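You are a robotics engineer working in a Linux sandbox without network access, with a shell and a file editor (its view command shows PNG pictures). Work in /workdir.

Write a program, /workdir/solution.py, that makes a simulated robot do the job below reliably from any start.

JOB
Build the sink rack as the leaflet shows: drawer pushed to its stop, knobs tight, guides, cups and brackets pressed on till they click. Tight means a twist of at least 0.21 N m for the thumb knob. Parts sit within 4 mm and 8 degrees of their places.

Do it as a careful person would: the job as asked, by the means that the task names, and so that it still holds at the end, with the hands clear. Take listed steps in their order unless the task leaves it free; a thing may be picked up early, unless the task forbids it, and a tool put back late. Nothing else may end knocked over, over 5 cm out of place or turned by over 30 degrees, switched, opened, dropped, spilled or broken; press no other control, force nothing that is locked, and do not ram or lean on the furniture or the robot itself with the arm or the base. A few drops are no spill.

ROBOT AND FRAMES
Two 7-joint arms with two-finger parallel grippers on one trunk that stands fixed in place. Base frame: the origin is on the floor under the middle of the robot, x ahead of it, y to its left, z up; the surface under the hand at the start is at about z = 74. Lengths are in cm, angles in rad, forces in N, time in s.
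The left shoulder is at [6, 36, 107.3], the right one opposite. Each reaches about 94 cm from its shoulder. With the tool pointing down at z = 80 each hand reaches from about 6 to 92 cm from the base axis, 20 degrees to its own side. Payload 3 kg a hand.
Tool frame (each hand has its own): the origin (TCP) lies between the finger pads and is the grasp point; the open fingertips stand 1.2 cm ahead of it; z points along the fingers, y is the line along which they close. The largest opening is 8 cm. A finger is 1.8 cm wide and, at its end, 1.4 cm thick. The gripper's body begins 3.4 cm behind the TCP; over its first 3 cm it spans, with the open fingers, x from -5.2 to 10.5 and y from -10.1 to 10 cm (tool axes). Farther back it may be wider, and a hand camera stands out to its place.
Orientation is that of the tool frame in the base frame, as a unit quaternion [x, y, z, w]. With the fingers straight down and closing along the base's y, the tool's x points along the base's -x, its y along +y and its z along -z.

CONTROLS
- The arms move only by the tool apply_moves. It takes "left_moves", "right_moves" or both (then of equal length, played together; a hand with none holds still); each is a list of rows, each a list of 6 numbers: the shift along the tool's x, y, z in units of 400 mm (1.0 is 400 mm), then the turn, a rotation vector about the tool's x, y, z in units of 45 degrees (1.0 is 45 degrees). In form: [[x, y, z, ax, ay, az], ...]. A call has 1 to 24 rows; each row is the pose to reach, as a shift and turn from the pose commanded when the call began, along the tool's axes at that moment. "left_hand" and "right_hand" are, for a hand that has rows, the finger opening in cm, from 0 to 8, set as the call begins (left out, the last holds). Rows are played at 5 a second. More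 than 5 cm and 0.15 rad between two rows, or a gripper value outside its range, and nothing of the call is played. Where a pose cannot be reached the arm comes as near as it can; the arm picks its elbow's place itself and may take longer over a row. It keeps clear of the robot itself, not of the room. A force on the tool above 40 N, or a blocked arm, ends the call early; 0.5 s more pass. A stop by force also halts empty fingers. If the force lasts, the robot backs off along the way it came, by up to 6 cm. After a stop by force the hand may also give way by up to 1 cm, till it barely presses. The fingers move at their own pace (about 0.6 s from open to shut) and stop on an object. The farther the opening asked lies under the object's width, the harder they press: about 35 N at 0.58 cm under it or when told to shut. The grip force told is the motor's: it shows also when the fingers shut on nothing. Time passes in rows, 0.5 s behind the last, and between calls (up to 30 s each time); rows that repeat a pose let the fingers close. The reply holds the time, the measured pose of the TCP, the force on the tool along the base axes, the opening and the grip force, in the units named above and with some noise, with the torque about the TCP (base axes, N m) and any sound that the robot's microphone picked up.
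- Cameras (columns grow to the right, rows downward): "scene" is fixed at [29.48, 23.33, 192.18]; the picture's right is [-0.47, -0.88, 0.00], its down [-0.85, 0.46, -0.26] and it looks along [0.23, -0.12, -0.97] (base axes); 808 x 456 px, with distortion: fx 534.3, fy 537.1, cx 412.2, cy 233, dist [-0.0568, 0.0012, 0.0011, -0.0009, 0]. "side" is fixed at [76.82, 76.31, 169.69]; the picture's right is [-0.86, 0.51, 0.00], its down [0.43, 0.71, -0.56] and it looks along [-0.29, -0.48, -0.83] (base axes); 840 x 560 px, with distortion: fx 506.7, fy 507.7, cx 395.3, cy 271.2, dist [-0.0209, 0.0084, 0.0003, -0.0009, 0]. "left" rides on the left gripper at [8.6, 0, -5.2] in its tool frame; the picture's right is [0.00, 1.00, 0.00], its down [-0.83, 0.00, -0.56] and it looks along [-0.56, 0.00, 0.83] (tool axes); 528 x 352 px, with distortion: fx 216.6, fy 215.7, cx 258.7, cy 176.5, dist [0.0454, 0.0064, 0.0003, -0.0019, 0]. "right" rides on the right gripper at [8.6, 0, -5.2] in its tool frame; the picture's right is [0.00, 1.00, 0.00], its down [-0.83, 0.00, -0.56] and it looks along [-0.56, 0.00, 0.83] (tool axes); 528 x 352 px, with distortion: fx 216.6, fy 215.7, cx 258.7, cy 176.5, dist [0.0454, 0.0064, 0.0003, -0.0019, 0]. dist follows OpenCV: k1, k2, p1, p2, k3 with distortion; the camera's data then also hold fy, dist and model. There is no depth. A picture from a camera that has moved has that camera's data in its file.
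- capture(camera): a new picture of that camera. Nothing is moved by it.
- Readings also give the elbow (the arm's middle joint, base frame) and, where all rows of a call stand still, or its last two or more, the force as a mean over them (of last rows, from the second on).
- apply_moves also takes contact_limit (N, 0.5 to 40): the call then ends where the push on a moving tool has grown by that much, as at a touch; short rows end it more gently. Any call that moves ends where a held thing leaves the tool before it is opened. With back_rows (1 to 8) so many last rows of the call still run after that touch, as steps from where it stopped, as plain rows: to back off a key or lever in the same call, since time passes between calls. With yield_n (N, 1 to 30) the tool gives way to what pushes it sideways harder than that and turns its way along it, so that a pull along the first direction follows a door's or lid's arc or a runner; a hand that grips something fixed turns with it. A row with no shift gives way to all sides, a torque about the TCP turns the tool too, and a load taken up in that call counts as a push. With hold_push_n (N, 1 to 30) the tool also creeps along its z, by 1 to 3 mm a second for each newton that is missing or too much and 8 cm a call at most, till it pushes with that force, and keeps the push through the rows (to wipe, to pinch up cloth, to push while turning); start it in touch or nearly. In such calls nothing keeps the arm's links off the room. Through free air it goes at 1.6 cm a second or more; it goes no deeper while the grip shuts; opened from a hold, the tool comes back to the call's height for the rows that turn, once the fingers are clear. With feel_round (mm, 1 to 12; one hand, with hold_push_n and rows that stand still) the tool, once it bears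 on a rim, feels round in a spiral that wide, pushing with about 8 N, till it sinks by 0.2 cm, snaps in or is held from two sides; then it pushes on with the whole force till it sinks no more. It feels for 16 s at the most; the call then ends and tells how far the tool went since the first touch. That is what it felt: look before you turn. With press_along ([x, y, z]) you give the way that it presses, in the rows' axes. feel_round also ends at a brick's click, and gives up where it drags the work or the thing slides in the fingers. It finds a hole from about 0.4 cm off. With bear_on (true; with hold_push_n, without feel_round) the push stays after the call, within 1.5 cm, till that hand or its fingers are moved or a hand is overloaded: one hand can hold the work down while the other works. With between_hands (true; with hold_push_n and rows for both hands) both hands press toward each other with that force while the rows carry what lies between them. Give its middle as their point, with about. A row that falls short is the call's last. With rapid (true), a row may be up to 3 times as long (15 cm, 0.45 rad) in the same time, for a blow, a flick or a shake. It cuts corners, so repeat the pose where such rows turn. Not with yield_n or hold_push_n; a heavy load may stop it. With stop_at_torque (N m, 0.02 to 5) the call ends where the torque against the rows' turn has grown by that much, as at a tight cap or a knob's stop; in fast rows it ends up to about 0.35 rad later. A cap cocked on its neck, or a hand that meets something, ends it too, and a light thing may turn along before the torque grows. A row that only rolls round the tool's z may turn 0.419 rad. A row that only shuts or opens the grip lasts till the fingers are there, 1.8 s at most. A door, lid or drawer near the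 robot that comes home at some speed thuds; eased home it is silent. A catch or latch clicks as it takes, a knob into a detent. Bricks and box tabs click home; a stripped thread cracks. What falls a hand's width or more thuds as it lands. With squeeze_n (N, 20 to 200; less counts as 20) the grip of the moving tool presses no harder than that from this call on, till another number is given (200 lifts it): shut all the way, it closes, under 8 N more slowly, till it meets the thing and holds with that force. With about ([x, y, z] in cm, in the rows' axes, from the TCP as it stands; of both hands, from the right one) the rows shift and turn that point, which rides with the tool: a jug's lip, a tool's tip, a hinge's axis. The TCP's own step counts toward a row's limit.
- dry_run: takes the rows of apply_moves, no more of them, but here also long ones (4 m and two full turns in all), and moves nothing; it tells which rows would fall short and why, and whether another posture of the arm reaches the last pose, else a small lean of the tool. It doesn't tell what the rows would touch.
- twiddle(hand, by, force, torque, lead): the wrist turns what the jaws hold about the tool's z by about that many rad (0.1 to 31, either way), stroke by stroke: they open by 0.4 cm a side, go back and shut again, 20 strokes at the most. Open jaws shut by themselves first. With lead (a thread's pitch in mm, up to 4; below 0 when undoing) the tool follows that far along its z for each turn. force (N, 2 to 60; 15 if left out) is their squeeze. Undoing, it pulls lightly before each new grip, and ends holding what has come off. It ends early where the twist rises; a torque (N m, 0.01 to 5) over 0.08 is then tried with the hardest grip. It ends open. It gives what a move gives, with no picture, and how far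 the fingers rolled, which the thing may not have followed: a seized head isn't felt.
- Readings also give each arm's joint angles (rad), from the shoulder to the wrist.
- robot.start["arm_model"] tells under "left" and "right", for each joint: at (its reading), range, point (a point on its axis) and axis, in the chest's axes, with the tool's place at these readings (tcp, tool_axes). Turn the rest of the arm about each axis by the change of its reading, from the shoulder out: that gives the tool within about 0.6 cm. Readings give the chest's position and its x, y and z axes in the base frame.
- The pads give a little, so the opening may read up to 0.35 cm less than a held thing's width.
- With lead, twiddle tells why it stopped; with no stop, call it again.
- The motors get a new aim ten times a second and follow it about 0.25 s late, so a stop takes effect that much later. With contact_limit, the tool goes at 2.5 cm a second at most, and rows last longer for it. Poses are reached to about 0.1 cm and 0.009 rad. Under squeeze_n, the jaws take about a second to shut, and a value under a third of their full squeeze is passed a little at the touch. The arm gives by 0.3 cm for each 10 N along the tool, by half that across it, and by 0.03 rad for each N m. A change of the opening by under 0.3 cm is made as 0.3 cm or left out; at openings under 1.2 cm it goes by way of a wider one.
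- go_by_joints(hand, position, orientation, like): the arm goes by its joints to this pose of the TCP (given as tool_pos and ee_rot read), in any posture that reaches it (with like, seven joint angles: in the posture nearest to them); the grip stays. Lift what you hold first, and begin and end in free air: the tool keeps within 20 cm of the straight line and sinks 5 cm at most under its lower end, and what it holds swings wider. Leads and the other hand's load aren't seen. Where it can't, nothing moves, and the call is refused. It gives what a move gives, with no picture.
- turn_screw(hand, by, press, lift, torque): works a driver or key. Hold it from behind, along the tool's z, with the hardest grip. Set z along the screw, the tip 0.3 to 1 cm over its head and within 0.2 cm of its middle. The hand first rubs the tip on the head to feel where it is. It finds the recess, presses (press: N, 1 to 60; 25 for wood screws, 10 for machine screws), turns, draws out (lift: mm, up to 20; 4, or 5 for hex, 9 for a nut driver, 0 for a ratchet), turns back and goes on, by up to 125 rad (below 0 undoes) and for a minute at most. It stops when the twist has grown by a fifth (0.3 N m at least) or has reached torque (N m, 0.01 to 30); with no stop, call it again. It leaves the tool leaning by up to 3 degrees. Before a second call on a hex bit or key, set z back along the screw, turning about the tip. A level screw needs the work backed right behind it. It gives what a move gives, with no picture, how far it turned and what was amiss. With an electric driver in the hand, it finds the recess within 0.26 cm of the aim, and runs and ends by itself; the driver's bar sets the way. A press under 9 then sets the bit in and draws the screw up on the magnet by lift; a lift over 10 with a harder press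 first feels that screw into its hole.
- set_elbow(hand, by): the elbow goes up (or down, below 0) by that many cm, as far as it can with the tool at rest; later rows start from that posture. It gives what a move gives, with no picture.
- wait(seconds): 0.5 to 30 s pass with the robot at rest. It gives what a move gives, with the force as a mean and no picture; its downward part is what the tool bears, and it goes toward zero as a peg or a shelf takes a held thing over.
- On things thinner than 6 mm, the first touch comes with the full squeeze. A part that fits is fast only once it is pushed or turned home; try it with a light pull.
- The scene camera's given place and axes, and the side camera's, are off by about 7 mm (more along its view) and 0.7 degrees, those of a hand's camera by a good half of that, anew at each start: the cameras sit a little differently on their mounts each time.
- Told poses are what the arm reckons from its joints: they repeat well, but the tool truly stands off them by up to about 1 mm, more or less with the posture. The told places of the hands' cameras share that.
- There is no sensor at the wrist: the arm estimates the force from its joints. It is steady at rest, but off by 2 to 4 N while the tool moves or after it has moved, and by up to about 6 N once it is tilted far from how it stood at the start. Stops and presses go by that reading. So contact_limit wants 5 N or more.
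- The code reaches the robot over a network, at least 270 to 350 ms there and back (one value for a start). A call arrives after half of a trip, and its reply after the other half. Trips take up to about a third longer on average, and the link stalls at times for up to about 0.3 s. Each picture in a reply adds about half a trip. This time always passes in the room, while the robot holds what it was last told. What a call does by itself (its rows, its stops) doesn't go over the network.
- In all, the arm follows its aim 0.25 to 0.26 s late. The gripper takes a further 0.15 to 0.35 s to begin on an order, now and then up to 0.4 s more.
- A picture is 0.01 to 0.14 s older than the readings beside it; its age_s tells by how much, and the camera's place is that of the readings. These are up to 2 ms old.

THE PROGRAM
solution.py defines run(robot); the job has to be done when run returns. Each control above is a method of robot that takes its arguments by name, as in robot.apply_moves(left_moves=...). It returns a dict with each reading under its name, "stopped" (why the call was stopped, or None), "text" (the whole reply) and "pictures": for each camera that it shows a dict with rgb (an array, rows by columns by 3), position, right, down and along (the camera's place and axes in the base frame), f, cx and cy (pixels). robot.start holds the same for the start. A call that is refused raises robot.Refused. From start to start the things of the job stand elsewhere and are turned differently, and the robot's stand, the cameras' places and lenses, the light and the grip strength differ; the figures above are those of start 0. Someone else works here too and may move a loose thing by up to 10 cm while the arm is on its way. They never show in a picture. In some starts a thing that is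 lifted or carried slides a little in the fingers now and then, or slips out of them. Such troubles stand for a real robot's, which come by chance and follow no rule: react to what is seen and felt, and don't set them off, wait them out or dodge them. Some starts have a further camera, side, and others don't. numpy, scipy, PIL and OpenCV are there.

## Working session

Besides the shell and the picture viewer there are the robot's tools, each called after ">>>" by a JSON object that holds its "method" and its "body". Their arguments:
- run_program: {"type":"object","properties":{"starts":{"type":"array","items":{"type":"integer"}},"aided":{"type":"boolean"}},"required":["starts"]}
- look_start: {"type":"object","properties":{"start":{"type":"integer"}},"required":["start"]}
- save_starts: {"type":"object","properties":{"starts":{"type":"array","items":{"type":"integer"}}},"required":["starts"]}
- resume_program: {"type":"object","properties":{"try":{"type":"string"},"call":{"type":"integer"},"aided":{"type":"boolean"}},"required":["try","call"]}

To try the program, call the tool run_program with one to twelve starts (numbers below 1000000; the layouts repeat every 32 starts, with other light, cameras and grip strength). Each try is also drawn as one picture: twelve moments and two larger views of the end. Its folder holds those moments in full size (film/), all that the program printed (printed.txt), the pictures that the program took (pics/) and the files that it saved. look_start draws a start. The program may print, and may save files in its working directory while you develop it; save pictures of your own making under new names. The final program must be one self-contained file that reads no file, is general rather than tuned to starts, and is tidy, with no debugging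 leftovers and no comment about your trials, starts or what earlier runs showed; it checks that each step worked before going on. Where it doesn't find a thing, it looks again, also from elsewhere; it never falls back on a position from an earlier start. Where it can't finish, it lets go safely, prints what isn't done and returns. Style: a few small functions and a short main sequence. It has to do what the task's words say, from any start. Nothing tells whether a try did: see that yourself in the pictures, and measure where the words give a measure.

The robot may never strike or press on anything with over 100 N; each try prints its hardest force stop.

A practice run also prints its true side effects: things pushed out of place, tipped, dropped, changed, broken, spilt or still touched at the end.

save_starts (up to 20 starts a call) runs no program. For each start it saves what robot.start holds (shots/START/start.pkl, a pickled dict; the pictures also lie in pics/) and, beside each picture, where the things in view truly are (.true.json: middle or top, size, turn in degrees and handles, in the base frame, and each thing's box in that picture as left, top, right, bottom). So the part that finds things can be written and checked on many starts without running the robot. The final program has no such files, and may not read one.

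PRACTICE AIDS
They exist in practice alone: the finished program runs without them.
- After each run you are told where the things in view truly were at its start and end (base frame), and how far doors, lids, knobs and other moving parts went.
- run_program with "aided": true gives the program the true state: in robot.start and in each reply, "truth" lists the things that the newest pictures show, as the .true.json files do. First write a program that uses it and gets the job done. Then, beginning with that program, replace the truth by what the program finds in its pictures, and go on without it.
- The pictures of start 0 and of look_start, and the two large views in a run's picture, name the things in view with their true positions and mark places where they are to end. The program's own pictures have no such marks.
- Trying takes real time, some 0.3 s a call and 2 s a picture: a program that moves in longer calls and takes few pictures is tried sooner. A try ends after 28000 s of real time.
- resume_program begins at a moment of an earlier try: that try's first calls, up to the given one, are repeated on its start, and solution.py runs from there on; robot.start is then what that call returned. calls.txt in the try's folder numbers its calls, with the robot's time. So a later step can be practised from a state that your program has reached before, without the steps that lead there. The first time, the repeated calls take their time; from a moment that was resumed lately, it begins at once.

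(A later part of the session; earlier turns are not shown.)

```bash
cd /workdir && cat src/h_fit.py
```

```text
# ------------------------------------------------------------------ fitting the parts

@dataclass(eq=False)
class Step:
    """One part and its `place` on the base; `carrier` is what it sits on. It goes in by `depth`, has `caught` on something
    if it stops higher than that, is pressed with `force` and comes down `aside` (along its y) from its place."""
    kind: Kind
    carrier: Kind
    place: np.ndarray
    depth: float
    caught: float
    force: float
    aside: float = 0.0


PLATE, UPPER = (shift(0, RACK_MIDDLE, PLATE_TOP + height) for height in (0, POST_LENGTH))
WALLS = raised(UPPER, SHELF_TOP)
STEPS = [Step(GUIDE, BASE, PLATE @ shift(u * GUIDE_SPAN, 0, 0), 0.8, 0.3, 28) for u in SIDES]
STEPS += [Step(DRAWER, BASE, PLATE @ shift(0, 1.14, 0), 2.0, 1.65, 4, -1.0)]
STEPS += [Step(POST, BASE, PLATE @ shift(u, v, 0), 2.6, 2.2, 12) for u, v in STUDS]
STEPS += [Step(SHELF, BASE, UPPER, 1.7, 1.0, 8)]
STEPS += [Step(KNOB, SHELF, UPPER @ shift(u, v, SHELF_FLOOR), 1.35, 0.92, 6) for u, v in STUDS]
STEPS += [Step(BRACKET, SHELF, WALLS @ shift(u * BRACKET_SPAN, -SHELF_WALL, 0) @ turn(Z, 180), 1.3, 0.95, 30, 0.5) for u in SIDES]
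STEPS += [Step(CUP, SHELF, WALLS @ shift(u * CUP_SPAN, SHELF_WALL, 0), 1.3, 0.95, 30, 0.7) for u in SIDES]
STEPS += [Step(ROD, SHELF, WALLS @ shift(0, -SHELF_WALL - 2.75, -1.32), 1.5, 1.15, 6)]
SMALL, CLICKING, TIGHT = (KNOB, BRACKET, CUP, ROD), (GUIDE, BRACKET, CUP), 0.35
SIDELONG = (40, 55, 68, 80)


def place_of(shop, step):
    return shop.base.pose @ step.place


def finished(shop):
    """The finished rack, and the things that will still lie round it once the shelf is on."""
    left = [thing for thing in shop.things if not thing.fitted and (thing.kind in SMALL or thing.kind not in COUNTS)]
    return left + [shop.base] + [Thing(step.kind, place_of(shop, step), True) for step in STEPS]


def make_room(shop):
    """Sets aside the small parts that the rack would hem in."""
    for thing in [thing for kind in SMALL for thing in shop.loose(kind) if within(30, shop.base.middle)(thing.middle)]:
        later = [other for other in finished(shop) if other is not thing]
        if best_pick(shop.arms, thing, later)[0] > EASY:
            with allowing_trouble():
                put_down(pick_up(shop, thing, free_up(shop, thing)), later)
            if shop.holder:
                put_down(shop.holder)


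def bring_within_reach(shop):
    """Draws the base nearer if a knob would be beyond the arms' reach."""
    def farthest(base):
        return max(map(shop.reach, carry(base.pose, [(u, v, 0) for u, v in STUDS])))

    for _ in range(3):
        plan = farthest(shop.base) > FULL_REACH + 0.5 and plan_drag(shop, shop.base, lambda goal: farthest(goal) < FULL_REACH)
        if plan:
            drag(shop.base, [], *plan)
            find_rack(shop.handiest_arm(shop.base.middle), BASE)


def find_rack(arm, carrier):
    """Looks for the rack round where it stood, by the newest of its big parts."""
    shop = arm.shop
    part = [thing for thing in shop.things if thing.fitted and thing.kind in FLOORS][-1]
    views = close_views(arm, part, 3, 3, slants=SIDELONG if arm.other.load else SLANTS)
    poses = [shift(x, y, 0) @ part.pose @ turn(Z, yaw) for x in range(-10, 11, 2) for y in range(-10, 11, 2) for yaw in range(-24, 25, 8)]
    stayed = Thing(part.kind, part.pose)
    found = [(1.1 * refit(stayed, views, shop.without(part)), stayed.pose)]
    worth, pose = best_of(found + [likeliest(part.kind, poses, views, [thing for thing in shop.things if not thing.fitted])])
    DEBUG and print('find rack', len(views), round(found[0][0], 2), round(worth, 2), pose is None or np.round(gap(pose, part.pose), 2))
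    if worth > DOUBTFUL:
        shop.move(part, pose)
    if not see_rack(shop, carrier, views) and worth < SURE:
        raise Trouble('the rack is not to be seen where it stood')


def see_rack(shop, carrier, views):
    """Corrects the pose of the rack by what the views show of its base or its shelf. Tells whether they agree with it."""
    part = shop.all(carrier)[0]
    seen = Thing(carrier, part.pose)
    agreement = fit(seen, views, shop.without(part), np.array([0.3, 0.3, 0.08, 0.003, 0.003, 0.015])) if views else 0
    DEBUG and print('  rack', len(views), round(agreement, 2), (twist(inv(part.pose) @ seen.pose) * [1, 1, 1, 57, 57, 57]).round(2))
    if agreement > 0.2:
        shop.move(part, seen.pose)
    return agreement > 0.24


def examine(arm, step, views):
    """Lets the other hand look at the load over the rack and corrects the hold; returns all the views."""
    load = Thing(step.kind, arm.pose @ arm.hold)
    views = views + close_views(arm.other, load, 1 + (step.kind in FLOORS or not views), 1, views, SIDELONG)
    change = see_load(arm, views) if views else 0
    arm.other.park()
    if change > 0.4 and np.isinf(place_costs(arm, place_of(arm.shop, step))).all():
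        raise Trouble(f'the {step.kind.name} has slid in the fingers')
    return views


def line_up(arm, step, same, closely):
    """Brings the load over its place, looking on the way; returns the tool's pose when the load is home. The other hand
    looks too if asked to, if the load hides the rack from this one or if it seems to have slid."""
    def tool(height, aside):
        return place_of(shop, step) @ shift(0, aside, height) @ same @ inv(arm.hold)

    shop, part, hover = arm.shop, arm.shop.all(step.carrier)[0], max(step.depth + 4.5, 12 - step.place[2, 3])
    arm.travel(tool(hover, step.aside))
    views = [capture(arm)]
    in_sight = len(edge_samples(part, views[0], shop.without(part), 1)[0]) > 160
    if closely or not in_sight or strayed(load_seen(arm, views), arm.pose @ arm.hold) > max(0.2, step.kind.shape.radius / 25):
        views = examine(arm, step, views if in_sight else [])
    if views and not see_rack(shop, step.carrier, views):
        find_rack(arm.other if step.kind in FLOORS else arm, step.carrier)
        arm.other.park()
        arm.travel(tool(hover, step.aside))
        views = [capture(arm)]
    arm.slide(tool(step.depth + 4, step.aside))
    creep(arm, tool(step.depth + 1.0, step.aside), 0.7, 10)
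    if in_sight:
        see_rack(shop, step.carrier, views + [capture(arm)])
    creep(arm, tool(step.depth + 0.3, min(0, step.aside)), 0.7, 10)
    DEBUG and capture(arm)
    return tool(0, min(0, step.aside))


def sink(arm, home):
    """Lowers the load till it bears; returns how high over its place it is then."""
    creep(arm, raised(home, -0.2), 0.2, 7)
    DEBUG and print('  height', (arm.pose - home)[:3, 3].round(2))
    return (arm.pose - home)[2, 3]


def between_ribs(arm, home, along):
    """Tries a hook at some places along the wall and leaves it where it sinks deepest."""
    def tried(offset):
        goal = shift(along * offset) @ home
        arm.play(between(arm.pose, raised(arm.pose, 0.35), 0.2) + [raised(goal, 0.75)] * 2)
        return sink(arm, goal) + 0.25 * abs(offset)

    heights, clicks = {0: (arm.pose - home)[2, 3]}, arm.shop.clicks
    for offset in (0.17, -0.17, 0.34, -0.34):
        if arm.shop.clicks == clicks and (len(heights) < 3 or heights[0] > min(heights.values()) - 1e-6 > heights[offset / 2] - 0.12):
            heights[offset] = tried(offset)
    if arm.shop.clicks == clicks:
        tried(min(heights, key=heights.get))


def lower(arm, step, home):
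    """Lowers the load, feels for the way in where it catches, and presses it home. Tells whether it went in."""
    def height():
        return (arm.pose - home)[2, 3]

    def clicked():
        return step.kind in CLICKING and arm.shop.clicks > clicks

    clicks = arm.shop.clicks
    if sink(arm, home) > step.caught and not clicked():
        press(arm, max(10, step.force / 2), rows=4, feel_round=4)
        home = raised(arm.pose, -height())
    if clicked() or height() > step.caught or step.kind is KNOB:
        return clicked() or height() < step.caught
    if step.kind in (BRACKET, CUP):
        between_ribs(arm, home, place_of(arm.shop, step)[:3, 0])
    for force in (step.force / 2, step.force) if step.kind in CLICKING else (step.force,):
        if not clicked():
            press(arm, force)
    DEBUG and print('  height', (arm.pose - home)[:3, 3].round(2))
    return clicked() or height() < (0.15 if step.kind in CLICKING else 0.35)


def seat(arm, step, same):
    """Puts the load into its place."""
    for attempt in range(3):
        if lower(arm, step, line_up(arm, step, same, attempt > 0 or step.kind is SHELF)):
            DEBUG and capture(arm)
            return
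        DEBUG and capture(arm)
        arm.slide(raised(arm.pose, step.depth + 1), 0.5)
    put_down(arm)
    raise Trouble(f'the {step.kind.name} does not go into its place')


def press_home(shop, thing):
    """Presses a part that is in its place down with the shut fingers."""
    grips = [replace(pin, cost=pin.cost + abs(aside)) for aside in (0, 0.7, -0.7) for pin in pins(thing, carry(thing.pose, aside * X))]
    cost, arm, pin = best_pick(shop.arms, thing, shop.things, grips=grips)
    DEBUG and print('press home', thing.kind.name, arm.side, round(cost, 1), pin.pose[:3, 3].round(1))
    if np.isfinite(cost):
        arm.travel(backed(thing.pose @ pin.pose, 6), 0)
        if bear_on(arm, thing.pose @ pin.pose):
            press(arm, 30)
        DEBUG and capture(arm)
        arm.withdraw(6)


def secure(shop, newest=None):
    """Presses the parts that click, the newest first, till as many are heard to be home. Tells whether they are."""
    parts = [thing for thing in shop.things if thing.kind in CLICKING and (thing.fitted or thing is newest)]
    for thing in reversed(parts):
        if shop.clicks - shop.pops < len(parts):
            with allowing_trouble():
                press_home(shop, thing)
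    return shop.clicks - shop.pops >= len(parts)


def push_in(shop, drawer, place):
    """Pushes the drawer to its stop, with the shut fingers against the inside of its back wall."""
    tip, room = np.array([0, 4.6, 4.2]), 0.75
    grips = [grip for lean in (0, 0.15, 0.3) for grip in pinch(tip, unit(lean * Y - Z), X, 0, cost=3 * lean, play=0, give=0.15)]
    cost, arm, grip = best_pick(shop.arms, drawer, shop.things, grips=grips)
    DEBUG and print('push in', arm.side, round(cost, 1), carry(inv(place), drawer.pose[:3, 3]).round(2))
    if np.isinf(cost):
        raise Trouble('no hand can push the drawer in')
    way = place[:3, 1]
    arm.travel(raised(drawer.pose @ grip.pose, 4), 0)
    if creep(arm, drawer.pose @ grip.pose):
        creep(arm, shift(way * (room + 0.3)) @ place @ grip.pose, 0.15, 8)
        DEBUG and capture(arm)
        arm.slide(shift(-way * room) @ arm.pose, 0.4)
    arm.slide(raised(arm.pose, 6), 1.5)


def tighten(arm, step):
    """Screws down the knob that the hand has set on its stud, till it is tight."""
    shop, knob = arm.shop, arm.load
    knob.pose, arm.load = arm.pose @ arm.hold, None
    shop.things.append(knob)
    for angle in (3.1, 10, 12, 12, 12, 12):
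        reply = shop.call('twiddle', hand=arm.side, by=angle, force=20, torque=TIGHT, lead=0.3)
        DEBUG and print('  twiddle', brief(reply), arm.reading('ft_torque'), arm.reading('wrist_force'), arm.width, arm.joints[6])
        views, place = [capture(arm)], place_of(shop, step)
        worth = merit(knob, views, shop.without(knob), np.array([0.1, 0.1, 0.3, 0.01, 0.01, 0]))
        DEBUG and print('  knob', round(worth, 2), carry(inv(place), knob.pose[:3, 3]).round(2), carry(inv(place), arm.pose[:3, 3]).round(2))
        if reply['stopped']:
            break
        arm.slide(frame(carry(place, (0, 0, 2.7 + FINGERTIP)), -Z, arm.pose[:3, 1]), 0.4)
    return 'torque asked for' in (reply['stopped'] or '')


def sits_right(arm, step, thing, same):
    """Whether the pictures show the part in its place; corrects its pose."""
    shop, views = arm.shop, [capture(arm)]
    for count in (1, 2):
        views += close_views(arm, thing, count, had=views)
        see_rack(shop, step.carrier, views)
        home = Thing(step.kind, place_of(shop, step) @ same)
        thing.pose = home.pose
        worth = merit(thing, views, shop.without(thing))
        distance, angle = np.linalg.norm(thing.middle - home.middle), step.kind.angle(thing.pose, home.pose)
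        DEBUG and print('check', step.kind.name, round(worth, 2), shop.clicks, (twist(inv(home.pose) @ thing.pose) * [1, 1, 1, 57, 57, 57]).round(2), round(distance, 2), round(angle, 1))
        if worth > DOUBTFUL and distance < 0.35 and angle < 7:
            return True
    return False


def finish(arm, step, same, clicks):
    """Takes the hand off the part that it has seated and does what is left to do. Tells whether the part is then in:
    whether it has clicked, is tight or is seen in its place."""
    shop, thing = arm.shop, arm.load
    tight = tighten(arm, step) if step.kind is KNOB else let_go(arm)
    with allowing_trouble():
        arm.withdraw(6)
    latched = secure(shop, thing)
    if step.kind in CLICKING:
        DEBUG and sits_right(arm, step, thing, same)
        return latched or shop.clicks > clicks
    if step.kind is DRAWER:
        push_in(shop, thing, place_of(shop, step))
    DEBUG and tight and sits_right(arm, step, thing, same)
    return tight if step.kind is KNOB else sits_right(arm, step, thing, same)


def mount(shop, step):
    """Fetches the part of that step and fits it."""
    if shop.missing(step.kind) and not shop.loose(step.kind) and not shop.holder:
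        look_again(shop, step.kind)
    if not shop.loose(step.kind) and not shop.holder:
        raise Trouble(f'a {step.kind.name} is nowhere to be seen')
    arm, same = fetch(shop, step.kind, place_of(shop, step))
    thing, clicks = arm.load, shop.clicks
    seat(arm, step, same)
    if not finish(arm, step, same, clicks):
        raise Trouble(f'the {step.kind.name} does not sit right')
    thing.pose, thing.fitted = place_of(shop, step) @ same, True


# ------------------------------------------------------------------ the job

@contextlib.contextmanager
def allowing_trouble():
    try:
        yield
    except Trouble as trouble:
        print(trouble)


def persist(shop, step):
    """Does the step, trying again where something goes wrong. Tells whether it is done."""
    for shop.setbacks in range(6):
        with allowing_trouble():
            if shop.holder and shop.holder.load.kind is not step.kind:
                put_down(shop.holder, finished(shop))
            if step.carrier is BASE and not shop.holder:
                make_room(shop)
            if step.kind in (GUIDE, DRAWER) and not shop.holder:
                bring_within_reach(shop)
            mount(shop, step)
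            return True
    return False


def stand_clear(shop):
    """Lays down what is still held and takes both hands away from the rack."""
    if shop.holder:
        with allowing_trouble():
            put_down(shop.holder)
    for arm in shop.arms:
        with allowing_trouble():
            arm.park()


def run(robot):
    shop, steps = Shop(robot), list(STEPS)
    with allowing_trouble():
        take_stock(shop)
        while steps and persist(shop, steps[0]):
            steps.pop(0)
    undone = [step.kind.name for step in steps] + ([] if secure(shop) else ['a part that came off its catch'])
    stand_clear(shop)
    print('Not fitted: ' + ', '.join(undone) if undone else 'The rack is built.')
```

```bash
cd /workdir && cat src/a_geom.py src/c_motion.py
```

```text
"""Builds the sink rack with two arms, guided by the hand cameras.

Every part is found by fitting its model to pictures. A part that lies the wrong way for its place is
passed from hand to hand until one hand has a grip that can fit it. Lengths are in cm; a pose is a
4 x 4 matrix.
"""
import contextlib
import copy
import functools
import itertools
from dataclasses import dataclass, field, replace

import cv2
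import numpy as np
from scipy.linalg import eigh
from scipy.ndimage import map_coordinates
from scipy.spatial.transform import Rotation

cv2.setNumThreads(1)
RANDOM = np.random.default_rng(0)
X, Y, Z = np.eye(3)
SAME = np.eye(4)
TABLE = 74.0


class Trouble(Exception):
    """A step did not go as it should."""


class Blocked(Trouble):
    """An arm could not get where it was to go."""


# ------------------------------------------------------------------ geometry

def unit(v):
    return v / (np.linalg.norm(v, axis=-1, keepdims=True) + 1e-12)


def shift(*v):
    pose = np.eye(4)
    pose[:3, 3] = np.ravel(v)
    return pose


def turn(axis, degrees):
    pose = np.eye(4)
    pose[:3, :3] = cv2.Rodrigues(unit(np.asarray(axis, float)) * np.radians(degrees))[0]
    return pose


def frame(origin, approach, closing):
    """Pose with its z along `approach` and its y toward `closing`."""
    z = unit(np.asarray(approach, float))
    y = unit(closing - np.dot(closing, z) * z)
    pose = shift(origin)
    pose[:3, :3] = np.column_stack([np.cross(y, z), y, z])
    return pose


def inv(pose):
    return np.linalg.inv(pose)


def carry(pose, points):
    """The points as one pose, or each of many poses, carries them."""
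    points = np.asarray(points, float)
    origin = pose[..., :3, 3] if points.ndim == 1 else pose[..., None, :3, 3]
    return points @ np.swapaxes(pose[..., :3, :3], -1, -2) + origin


def twist(pose):
    """Shift and rotation vector of a pose."""
    return np.concatenate([pose[..., :3, 3], Rotation.from_matrix(pose[..., :3, :3]).as_rotvec()], axis=-1)


def untwist(six):
    pose = shift(six[:3])
    pose[:3, :3] = cv2.Rodrigues(np.array(six[3:], float))[0]
    return pose


def gap(a, b):
    """Distance and angle (degrees) between two poses."""
    six = twist(inv(a) @ b)
    return np.linalg.norm(six[:3]), np.degrees(np.linalg.norm(six[3:]))


def raised(pose, height):
    return shift(0, 0, height) @ pose


def backed(pose, distance):
    return pose @ shift(0, 0, -distance)


def spaced(a, b, pitch):
    """Points at the middles of equal steps from a to b."""
    count = max(1, int(round(np.linalg.norm(b - a) / pitch)))
    return a + np.outer((np.arange(count) + 0.5) / count, b - a)


def circle(radius, a=0.0, b=0.0, sides=20):
    angles = np.arange(sides) * 2 * np.pi / sides
    return np.c_[a + radius * np.cos(angles), b + radius * np.sin(angles)]


def oblong(xs, ys):
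    return [(xs[0], ys[0]), (xs[1], ys[0]), (xs[1], ys[1]), (xs[0], ys[1])]


def about(middle, half):
    return middle - half, middle + half


def anticlockwise(outline):
    flat = np.array(outline, float)
    return flat if cv2.contourArea(flat.astype(np.float32), oriented=True) > 0 else flat[::-1]


class Prism:
    """A convex outline drawn out along one axis; `curved` marks an outline that stands for a curve."""

    def __init__(self, outline, span, tint=None, axis=2, curved=False):
        flat, up = anticlockwise(outline), np.eye(3)[axis]
        bottom, top = (np.roll(np.c_[flat, np.full(len(flat), level)], axis + 1, axis=1) for level in sorted(span))
        sides = unit(np.cross(np.roll(bottom, -1, axis=0) - bottom, up))
        self.tint, self.corners = tint, np.vstack([bottom, top])
        self.normals = np.vstack([sides, -up, up])
        self.offsets = np.r_[(sides * bottom).sum(1), -up @ bottom[0], up @ top[0]]
        self.edges = []
        for i, j in zip(range(len(flat)), np.roll(range(len(flat)), -1)):
            self.edges += [(bottom[i], bottom[j], sides[i], -up, False), (top[i], top[j], sides[i], up, False),
                           (bottom[j], top[j], sides[i], sides[j], curved)]


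def block(xs, ys, zs, tint=None):
    return Prism(oblong(xs, ys), zs, tint)


def cylinder(radius, span, tint=None, at=(0, 0), axis=2):
    return Prism(circle(radius, *at), span, tint, axis, curved=True)


def walls(xs, ys, zs, thick, tint=None):
    inner = (ys[0] + thick, ys[1] - thick)
    return [block(xs, (ys[0], inner[0]), zs, tint), block(xs, (inner[1], ys[1]), zs, tint),
            block((xs[0], xs[0] + thick), inner, zs, tint), block((xs[1] - thick, xs[1]), inner, zs, tint)]


class Shape:
    """A union of prisms, with points along its edges. `marks` are patches on top: (outline, height, tint)."""

    def __init__(self, pieces, marks=(), pitch=0.3):
        self.pieces = pieces
        self.corners = np.vstack([piece.corners for piece in pieces])
        self.middle = (self.corners.min(0) + self.corners.max(0)) / 2
        self.radius = np.linalg.norm(self.corners - self.middle, axis=1).max()
        self.normals = np.vstack([piece.normals for piece in pieces])
        self.offsets = np.concatenate([piece.offsets for piece in pieces])
        self.firsts = np.cumsum([0] + [len(piece.offsets) for piece in pieces[:-1]])
        self.patches = [(piece.corners, piece.tint) for piece in pieces if piece.tint]
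        edges = [(*edge, False) for piece in pieces for edge in piece.edges]
        for outline, height, tint in marks:
            ring = np.c_[anticlockwise(outline), np.full(len(outline), height)]
            self.patches.append((ring, tint))
            edges += [(a, b, Z, Z, False, True) for a, b in zip(ring, np.roll(ring, -1, axis=0))]
        self.patch_corners = np.array([corner for corners, _ in self.patches for corner in corners])
        self.patch_firsts = np.cumsum([0] + [len(corners) for corners, _ in self.patches])
        runs = [spaced(a, b, pitch) for a, b, *_ in edges]
        points, edge_of = np.vstack(runs), np.repeat(np.arange(len(edges)), [len(run) for run in runs])
        start, end, face_a, face_b, curved, mark = (np.array(column)[edge_of] for column in zip(*edges))
        along = unit(end - start)
        keep = mark | np.where(curved, self.depth(points + 0.01 * face_a) > 0, self.is_crease(points, along, face_a))
        self.points, self.along, self.face_a, self.face_b, self.curved = (column[keep] for column in (points, along, face_a, face_b, curved))

    def depth(self, points):
        """About the distance from the surface, below zero inside."""
        return np.maximum.reduceat(points @ self.normals.T - self.offsets, self.firsts, axis=1).min(1)

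    def is_crease(self, points, along, face):
        """Whether the union really has an edge there, not a seam in a flat face or inside it."""
        across = np.cross(along, face)
        angles = (np.arange(24) + 0.5) * np.pi / 12
        inside = sum(self.depth(points + 0.02 * (np.cos(a) * face + np.sin(a) * across)) < 1e-6 for a in angles)
        return (inside != 12) & (inside < 23)

    def hides(self, points, eye, margin=-0.012):
        """Whether the shape, grown by the margin, lies between each point and the eye."""
        near = points @ self.normals.T - self.offsets - margin
        slope = (eye @ self.normals.T - self.offsets - margin) - near
        crossing = -near / np.where(np.abs(slope) < 1e-9, 1e-9, slope)
        enter = np.maximum.reduceat(np.where(slope < -1e-9, crossing, 0.0), self.firsts, axis=1)
        leave = np.minimum.reduceat(np.where(slope < -1e-9, 1.0, crossing), self.firsts, axis=1)
        return (enter < np.minimum(leave, 1.0)).any(1)

    def seen_from(self, eye):
        """Indices of the edge points that show from the eye."""
        to_eye = eye - self.points
        front_a, front_b = (to_eye * self.face_a).sum(1) > 0, (to_eye * self.face_b).sum(1) > 0
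        index = np.flatnonzero(np.where(self.curved, front_a != front_b, front_a | front_b))
        return index[~self.hides(self.points[index], eye)]


# ------------------------------------------------------------------ room to move

class Relief:
    """How high things stand over each spot of the table, as they are and grown sideways."""
    CELL, CORNER, SIZE = 0.2, np.array([15.0, -80.0]), np.array([520, 880])

    def __init__(self, things, ground):
        self.top = ground.astype(np.float32)
        for thing in things:
            for piece in thing.kind.shape.pieces:
                self.add(piece, thing.pose)
        self.near, self.wide = (cv2.dilate(self.top, np.ones((size, size))) for size in (3, 21))

    def crowding(self):
        """How much stands round each spot."""
        return cv2.GaussianBlur(self.wide - TABLE, (0, 0), 5 / self.CELL)

    def add(self, piece, pose):
        corners = carry(pose, piece.corners)
        cells = (corners[:, :2] - self.CORNER) / self.CELL
        low, high = (np.clip(end, 0, self.SIZE).astype(int) for end in (cells.min(0) - 1, cells.max(0) + 2))
        if (high > low).all():
            covered = np.zeros(high - low, np.uint8)
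            cv2.fillConvexPoly(covered, cv2.convexHull(((cells - low)[:, ::-1] * 16).astype(np.int32)), 1, shift=4)
            spots = self.CORNER + (np.argwhere(covered) + low) * self.CELL - pose[:2, 3]
            normals = piece.normals @ pose[:3, :3].T
            up = normals[:, 2] > 0.3
            roof = pose[2, 3] + ((piece.offsets[up] - spots @ normals[up, :2].T) / normals[up, 2]).min(1)
            window = self.top[low[0]:high[0], low[1]:high[1]]
            window[covered > 0] = np.maximum(window[covered > 0], np.minimum(roof, corners[:, 2].max()))

    @classmethod
    def under(cls, points, layer):
        cells = np.clip(np.rint((points[..., :2] - cls.CORNER) / cls.CELL).astype(int), 0, cls.SIZE - 1)
        return layer[cells[..., 0], cells[..., 1]]

    def headroom(self, points, layer):
        """Least height of each set of points over what lies under them."""
        return (points[..., 2] - self.under(points, layer)).min(-1)


BALL_BOTTOM = np.vstack([-Z] + [np.c_[circle(np.sin(a), sides=10), np.full(10, -np.cos(a))] for a in (0.7, 1.35)])


def undersides(balls):
    points = balls[..., None, :3] + balls[..., None, 3:] * BALL_BOTTOM
    return points.reshape(*balls.shape[:-2], -1, 3)


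def apart(balls, others):
    """Least gap between two sets of balls (x, y, z, radius)."""
    a, b = balls[..., :, None, :], others[..., None, :, :]
    return (np.linalg.norm(a[..., :3] - b[..., :3], axis=-1) - a[..., 3] - b[..., 3]).min((-1, -2))


def between(start, goal, step=4.7, long_way=False):
    """Poses on the straight way to the goal; `long_way` rolls the other way round the tool's axis."""
    change = inv(start) @ goal
    x, y, z, w = Rotation.from_matrix(change[:3, :3]).as_quat()
    roll = (np.degrees(2 * np.arctan2(z, w)) + 180) % 360 - 180
    swing = twist(change @ turn(Z, -roll))[3:]
    roll -= 360 * np.sign(roll) * long_way
    angle = np.hypot(np.linalg.norm(swing), np.radians(roll))
    count = int(max(np.linalg.norm(change[:3, 3]) / step, angle / 0.14)) + 1
    return [start @ untwist(np.r_[change[:3, 3], swing] * t) @ turn(Z, roll * t) for t in np.arange(1, count + 1) / count]


def arch(heights):
    """The lowest line without dips that stays over the heights."""
    line = np.array(heights, float)
    for i, j in itertools.combinations(range(len(line)), 2):
        line[i:j + 1] = np.maximum(line[i:j + 1], np.linspace(heights[i], heights[j], j - i + 1))
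    return line


# ------------------------------------------------------------------ the arms

DOWN = frame((0, 0, 0), -Z, Y)
EASY_POSTURE = np.array([0, 0.2, 0, 1.9, 0, 1.0, 0])
POSTURE_PULL = np.array([0, 0, 0.25, 0, 0.08, 0, 0])
EASY_REACH, FULL_REACH = 51, 79


class Arm:
    """One arm: its readings, its kinematics and what it holds (`load`, by `grip`, at `hold` in the tool's frame)."""

    def __init__(self, shop, side):
        self.shop, self.side, self.load, self.grip, self.hold = shop, side, None, None, SAME
        start = shop.robot.start
        model, chest = start['arm_model'][side], np.array(start['chest axes'])
        self.at, self.home, self.limits = self.joints, self.pose, np.array(model['range'])
        self.limits[3, 0], self.limits[5] = 0.5, (-0.1, 3.0)
        self.axes, self.pivots = np.array(model['axis']) @ chest, np.array(model['point']) @ chest + start['chest position']
        self.screws = np.zeros((7, 4, 4))
        self.screws[:, :3, :3] = np.cross(np.eye(3), unit(self.axes)[:, None])
        self.screws[:, :3, 3] = np.cross(self.pivots, unit(self.axes))
        self.camera_fix = SAME

    def reading(self, name):
        return np.array(self.shop.readings[f'{self.side}_{name}'], float)

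    @property
    def joints(self):
        return self.reading('joint angles')

    @property
    def width(self):
        return float(self.reading('width'))

    @property
    def pose(self):
        pose = shift(self.reading('tool_pos'))
        pose[:3, :3] = Rotation.from_quat(self.reading('ee_rot')).as_matrix()
        return pose

    @property
    def other(self):
        return next(arm for arm in self.shop.arms if arm is not self)

    def reach(self, spot):
        return np.linalg.norm((spot - self.pivots[0])[:2])

    def chain(self, joints):
        """Tool poses, and the joints' pivots and axes, for many postures."""
        angles = (joints - self.at)[:, :, None, None]
        steps = SAME + np.sin(angles) * self.screws + (1 - np.cos(angles)) * (self.screws @ self.screws)
        links = np.stack(list(itertools.accumulate(steps.swapaxes(0, 1), np.matmul)), axis=1)
        pivots, axes = (np.einsum('nkij,kj->nki', links[..., :3, :3], v) for v in (self.pivots, self.axes))
        return links[:, 6] @ self.home, pivots + links[..., :3, 3], axes

    def approach(self, joints, goals, pull):
        """One step of the postures toward the goals, and how far off they were."""
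        tools, pivots, axes = self.chain(joints)
        turning = Rotation.from_matrix(goals[:, :3, :3] @ tools[:, :3, :3].swapaxes(1, 2)).as_rotvec()
        miss = np.c_[(goals - tools)[:, :3, 3] / 40, turning]
        size = np.linalg.norm(miss, axis=1, keepdims=True)
        lever = np.concatenate([np.cross(axes, tools[:, None, :3, 3] - pivots) / 40, axes], axis=2)
        cramp = np.maximum(0, self.limits[:, 0] + 0.4 - joints) - np.maximum(0, joints - self.limits[:, 1] + 0.4)
        drift = pull * (0.3 * cramp - POSTURE_PULL * joints)
        wanted = miss * np.minimum(1, 0.6 / (size + 1e-9)) - np.einsum('nki,nk->ni', lever, drift)
        step = lever @ np.linalg.solve(lever.swapaxes(1, 2) @ lever + 2e-3 * np.eye(6), wanted[..., None])
        return joints + drift + step[..., 0], size[:, 0] * 40

    def strain(self, joints):
        """A cost for postures near the ends of the joints' travel or with a twisted arm."""
        margin = np.minimum(joints - self.limits[:, 0], self.limits[:, 1] - joints)
        cost = 8 * (np.maximum(0, 0.5 - margin) ** 2).sum(1) + 0.25 * joints[:, 4] ** 2 + 0.25 * joints[:, 2] ** 2
        return np.where(margin.min(1) > 0.08, cost, np.inf)

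    def postures(self, goals):
        """A posture for each goal and its strain, endless where the goal is out of reach."""
        joints, roll = np.tile(EASY_POSTURE, (len(goals), 1)), self.limits[6].mean()
        for pull in [1] * 16 + [0] * 5:
            joints, miss = self.approach(joints, goals, pull)
            joints[:, :6] = np.clip(joints[:, :6], *self.limits[:6].T)
            joints[:, 6] = (joints[:, 6] - roll + np.pi) % (2 * np.pi) + roll - np.pi
        return joints, np.where(miss < 0.3, self.strain(joints), np.inf)

    def follow(self, poses):
        """The postures along a way from where the arm is, and the worst miss on it."""
        joints, postures, worst = self.joints[None], [], 0
        for pose in poses:
            for pull in (0.5, 0, 0):
                joints, miss = self.approach(joints, pose[None], pull)
                joints = np.clip(joints, *self.limits.T)
            postures.append(joints[0])
            worst = max(worst, miss[0])
        return np.array(postures), worst

    def balls(self, joints=None):
        """Balls that cover the arm (the first six) and its hand, for each posture."""
        tools, pivots, axes = self.chain(self.joints[None] if joints is None else joints)
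        wrist, elbow = pivots[:, 5], pivots[:, 3]
        centres = [wrist + 6 * axes[:, 5], wrist - 6 * axes[:, 5], 0.7 * wrist + 0.3 * elbow, 0.4 * wrist + 0.6 * elbow,
                   elbow, (elbow + pivots[:, 0]) / 2]
        centres = np.concatenate([np.stack(centres, axis=1), carry(tools, HAND_BALLS[:, :3])], axis=1)
        radii = np.r_[6, 6, 8.5, 8.5, 9, 9, HAND_BALLS[:, 3]]
        return np.concatenate([centres, np.broadcast_to(radii[:, None], (*centres.shape[:2], 1))], axis=2)

    def boxes(self):
        """Boxes that cover the hand and its load, in the tool's frame."""
        if not self.load:
            return hand_boxes(0, WIDEST)
        corners = carry(self.hold, self.load.kind.shape.corners)
        return np.vstack([hand_boxes(self.width, self.width), [[corners.min(0), corners.max(0)]]])

    def arm_gaps(self, joints, others):
        """Least gap between this arm and the other, but for that between the hands, for each pair of postures."""
        mine, theirs = self.balls(joints), self.other.balls(others)
        return np.minimum(apart(mine[:, :6], theirs), apart(mine, theirs[:, :6]))

    def gaps(self, joints):
        """How near this arm comes to the other in each of the postures."""
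        hands = box_gaps(self.boxes(), self.other.boxes(), inv(self.chain(joints)[0]) @ self.other.pose)
        return np.minimum(hands, self.arm_gaps(joints, self.other.joints[None]))

    def costs(self, goals, relief):
        """Strain of each goal, endless where the arm cannot take it or would touch things; and the postures."""
        joints, strain = self.postures(goals)
        return np.where(relief.headroom(undersides(self.balls(joints)[:, :6]), relief.wide) > 0, strain, np.inf), joints

    def outline(self):
        """Points of the hand and its load, in the tool's frame."""
        opening = round(self.width, 1)
        load = [carry(self.hold, self.load.kind.shape.points[::3])] if self.load else []
        return np.vstack([hand_skin(opening, opening), *load])

    def play(self, poses, opening=None, **options):
        """Moves through the poses; returns the last reply."""
        if opening is not None:
            options[f'{self.side}_hand'] = float(np.clip(opening, 0, WIDEST))
        for first in range(0, len(poses), 21):
            rows = twist(inv(self.pose) @ np.array(poses[first:first + 21])) / np.repeat([40, np.pi / 4], 3)
            reply = self.shop.call('apply_moves', **{f'{self.side}_moves': rows.tolist()}, **options)
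            if reply['stopped']:
                break
        return reply

    def slide(self, goal, step=2.5, **options):
        """Moves straight to the goal through free air."""
        stopped = self.play(between(self.pose, goal, step), **options)['stopped']
        if stopped:
            raise Blocked(f'the {self.side} arm was stopped: {stopped}')

    def withdraw(self, distance):
        """Draws the hand back along its axis, slowly at first."""
        start = self.pose
        self.slide(backed(start, 3), 0.8)
        self.slide(backed(start, distance), 3.5)

    def route(self, goal, relief, long_way):
        """Poses that go up, over whatever is in the way, and down to the goal."""
        start, (step, margin) = self.pose, (2.3, 1.5 + self.load.kind.shape.radius / 4) if self.load else (3.5, 1.5)
        level = np.array([start] + between(start, goal, step, long_way))
        heights = level[:, 2, 3] + np.maximum(0, margin - relief.headroom(carry(level, self.outline()), relief.wide))
        for _ in range(2):
            level[:, 2, 3] = arch(heights)
            joints, miss = self.follow(level)
            room = relief.headroom(undersides(self.balls(joints)[:, :6]), relief.wide)
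            heights = level[:, 2, 3] + np.maximum(0, 1 - room)
            if room.min() > 0:
                break
        level[:, 2, 3] = arch(heights)
        poses = between(start, level[0], step) + [level[0]] if level[0, 2, 3] > start[2, 3] + 0.2 else []
        poses += [pose for a, b in zip(level, level[1:]) for pose in between(a, b)]
        poses += [level[-1]] + between(level[-1], goal, 2.3) if level[-1, 2, 3] > goal[2, 3] + 0.01 else []
        return poses, joints, miss

    def travel(self, goal, opening=None, clearance=3.0):
        """Takes the tool to the goal, clear of the things and of the other arm."""
        relief = self.shop.relief()
        poses, joints, miss = self.route(goal, relief, False)
        if miss > 1:
            poses, joints, miss = min((poses, joints, miss), self.route(goal, relief, True), key=lambda way: way[2])
        if self.gaps(joints).min() < min(clearance, self.gaps(self.joints[None])[0] - 0.5):
            if clearance < 1 or self.other.load or gap(self.other.pose, self.other.rest)[0] < 5:
                raise Blocked('the other arm is in the way')
            self.other.park()
            return self.travel(goal, opening, clearance)
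        if miss > 3 or abs(self.joints[2]) > 1.4 and not (self.load or self.other.load):
            self.play([self.pose], opening)
            self.swing_to(goal)
        else:
            stopped = self.play(poses + poses[-1:], opening)['stopped']
            if stopped:
                raise Blocked(f'the {self.side} arm was stopped: {stopped}')
        distance, angle = gap(self.pose, goal)
        if distance > 1 or angle > 3:
            self.swing_to(goal)

    def swing_to(self, goal):
        """Reaches the goal in a fresh posture by way of the joints, high over the table."""
        if gap(self.other.pose, self.other.rest)[0] > 5 and not self.other.load:
            self.other.park()
        high, above = (raised(pose, max(0, 116 - pose[2, 3])) for pose in (self.pose, goal))
        self.slide(high, 4.5)
        self.shop.call('go_by_joints', hand=self.side, position=above[:3, 3].tolist(), like=self.postures(goal[None])[0][0].tolist(),
                       orientation=Rotation.from_matrix(above[:3, :3]).as_quat().tolist())
        self.slide(goal, 4)
        if gap(self.pose, goal)[0] > 1:
            raise Blocked(f'the {self.side} arm falls short')

    @property
    def rest(self):
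        return shift(40, self.pivots[0, 1] * 1.45, 112) @ DOWN

    def park(self):
        self.travel(self.rest, clearance=0.5)
```

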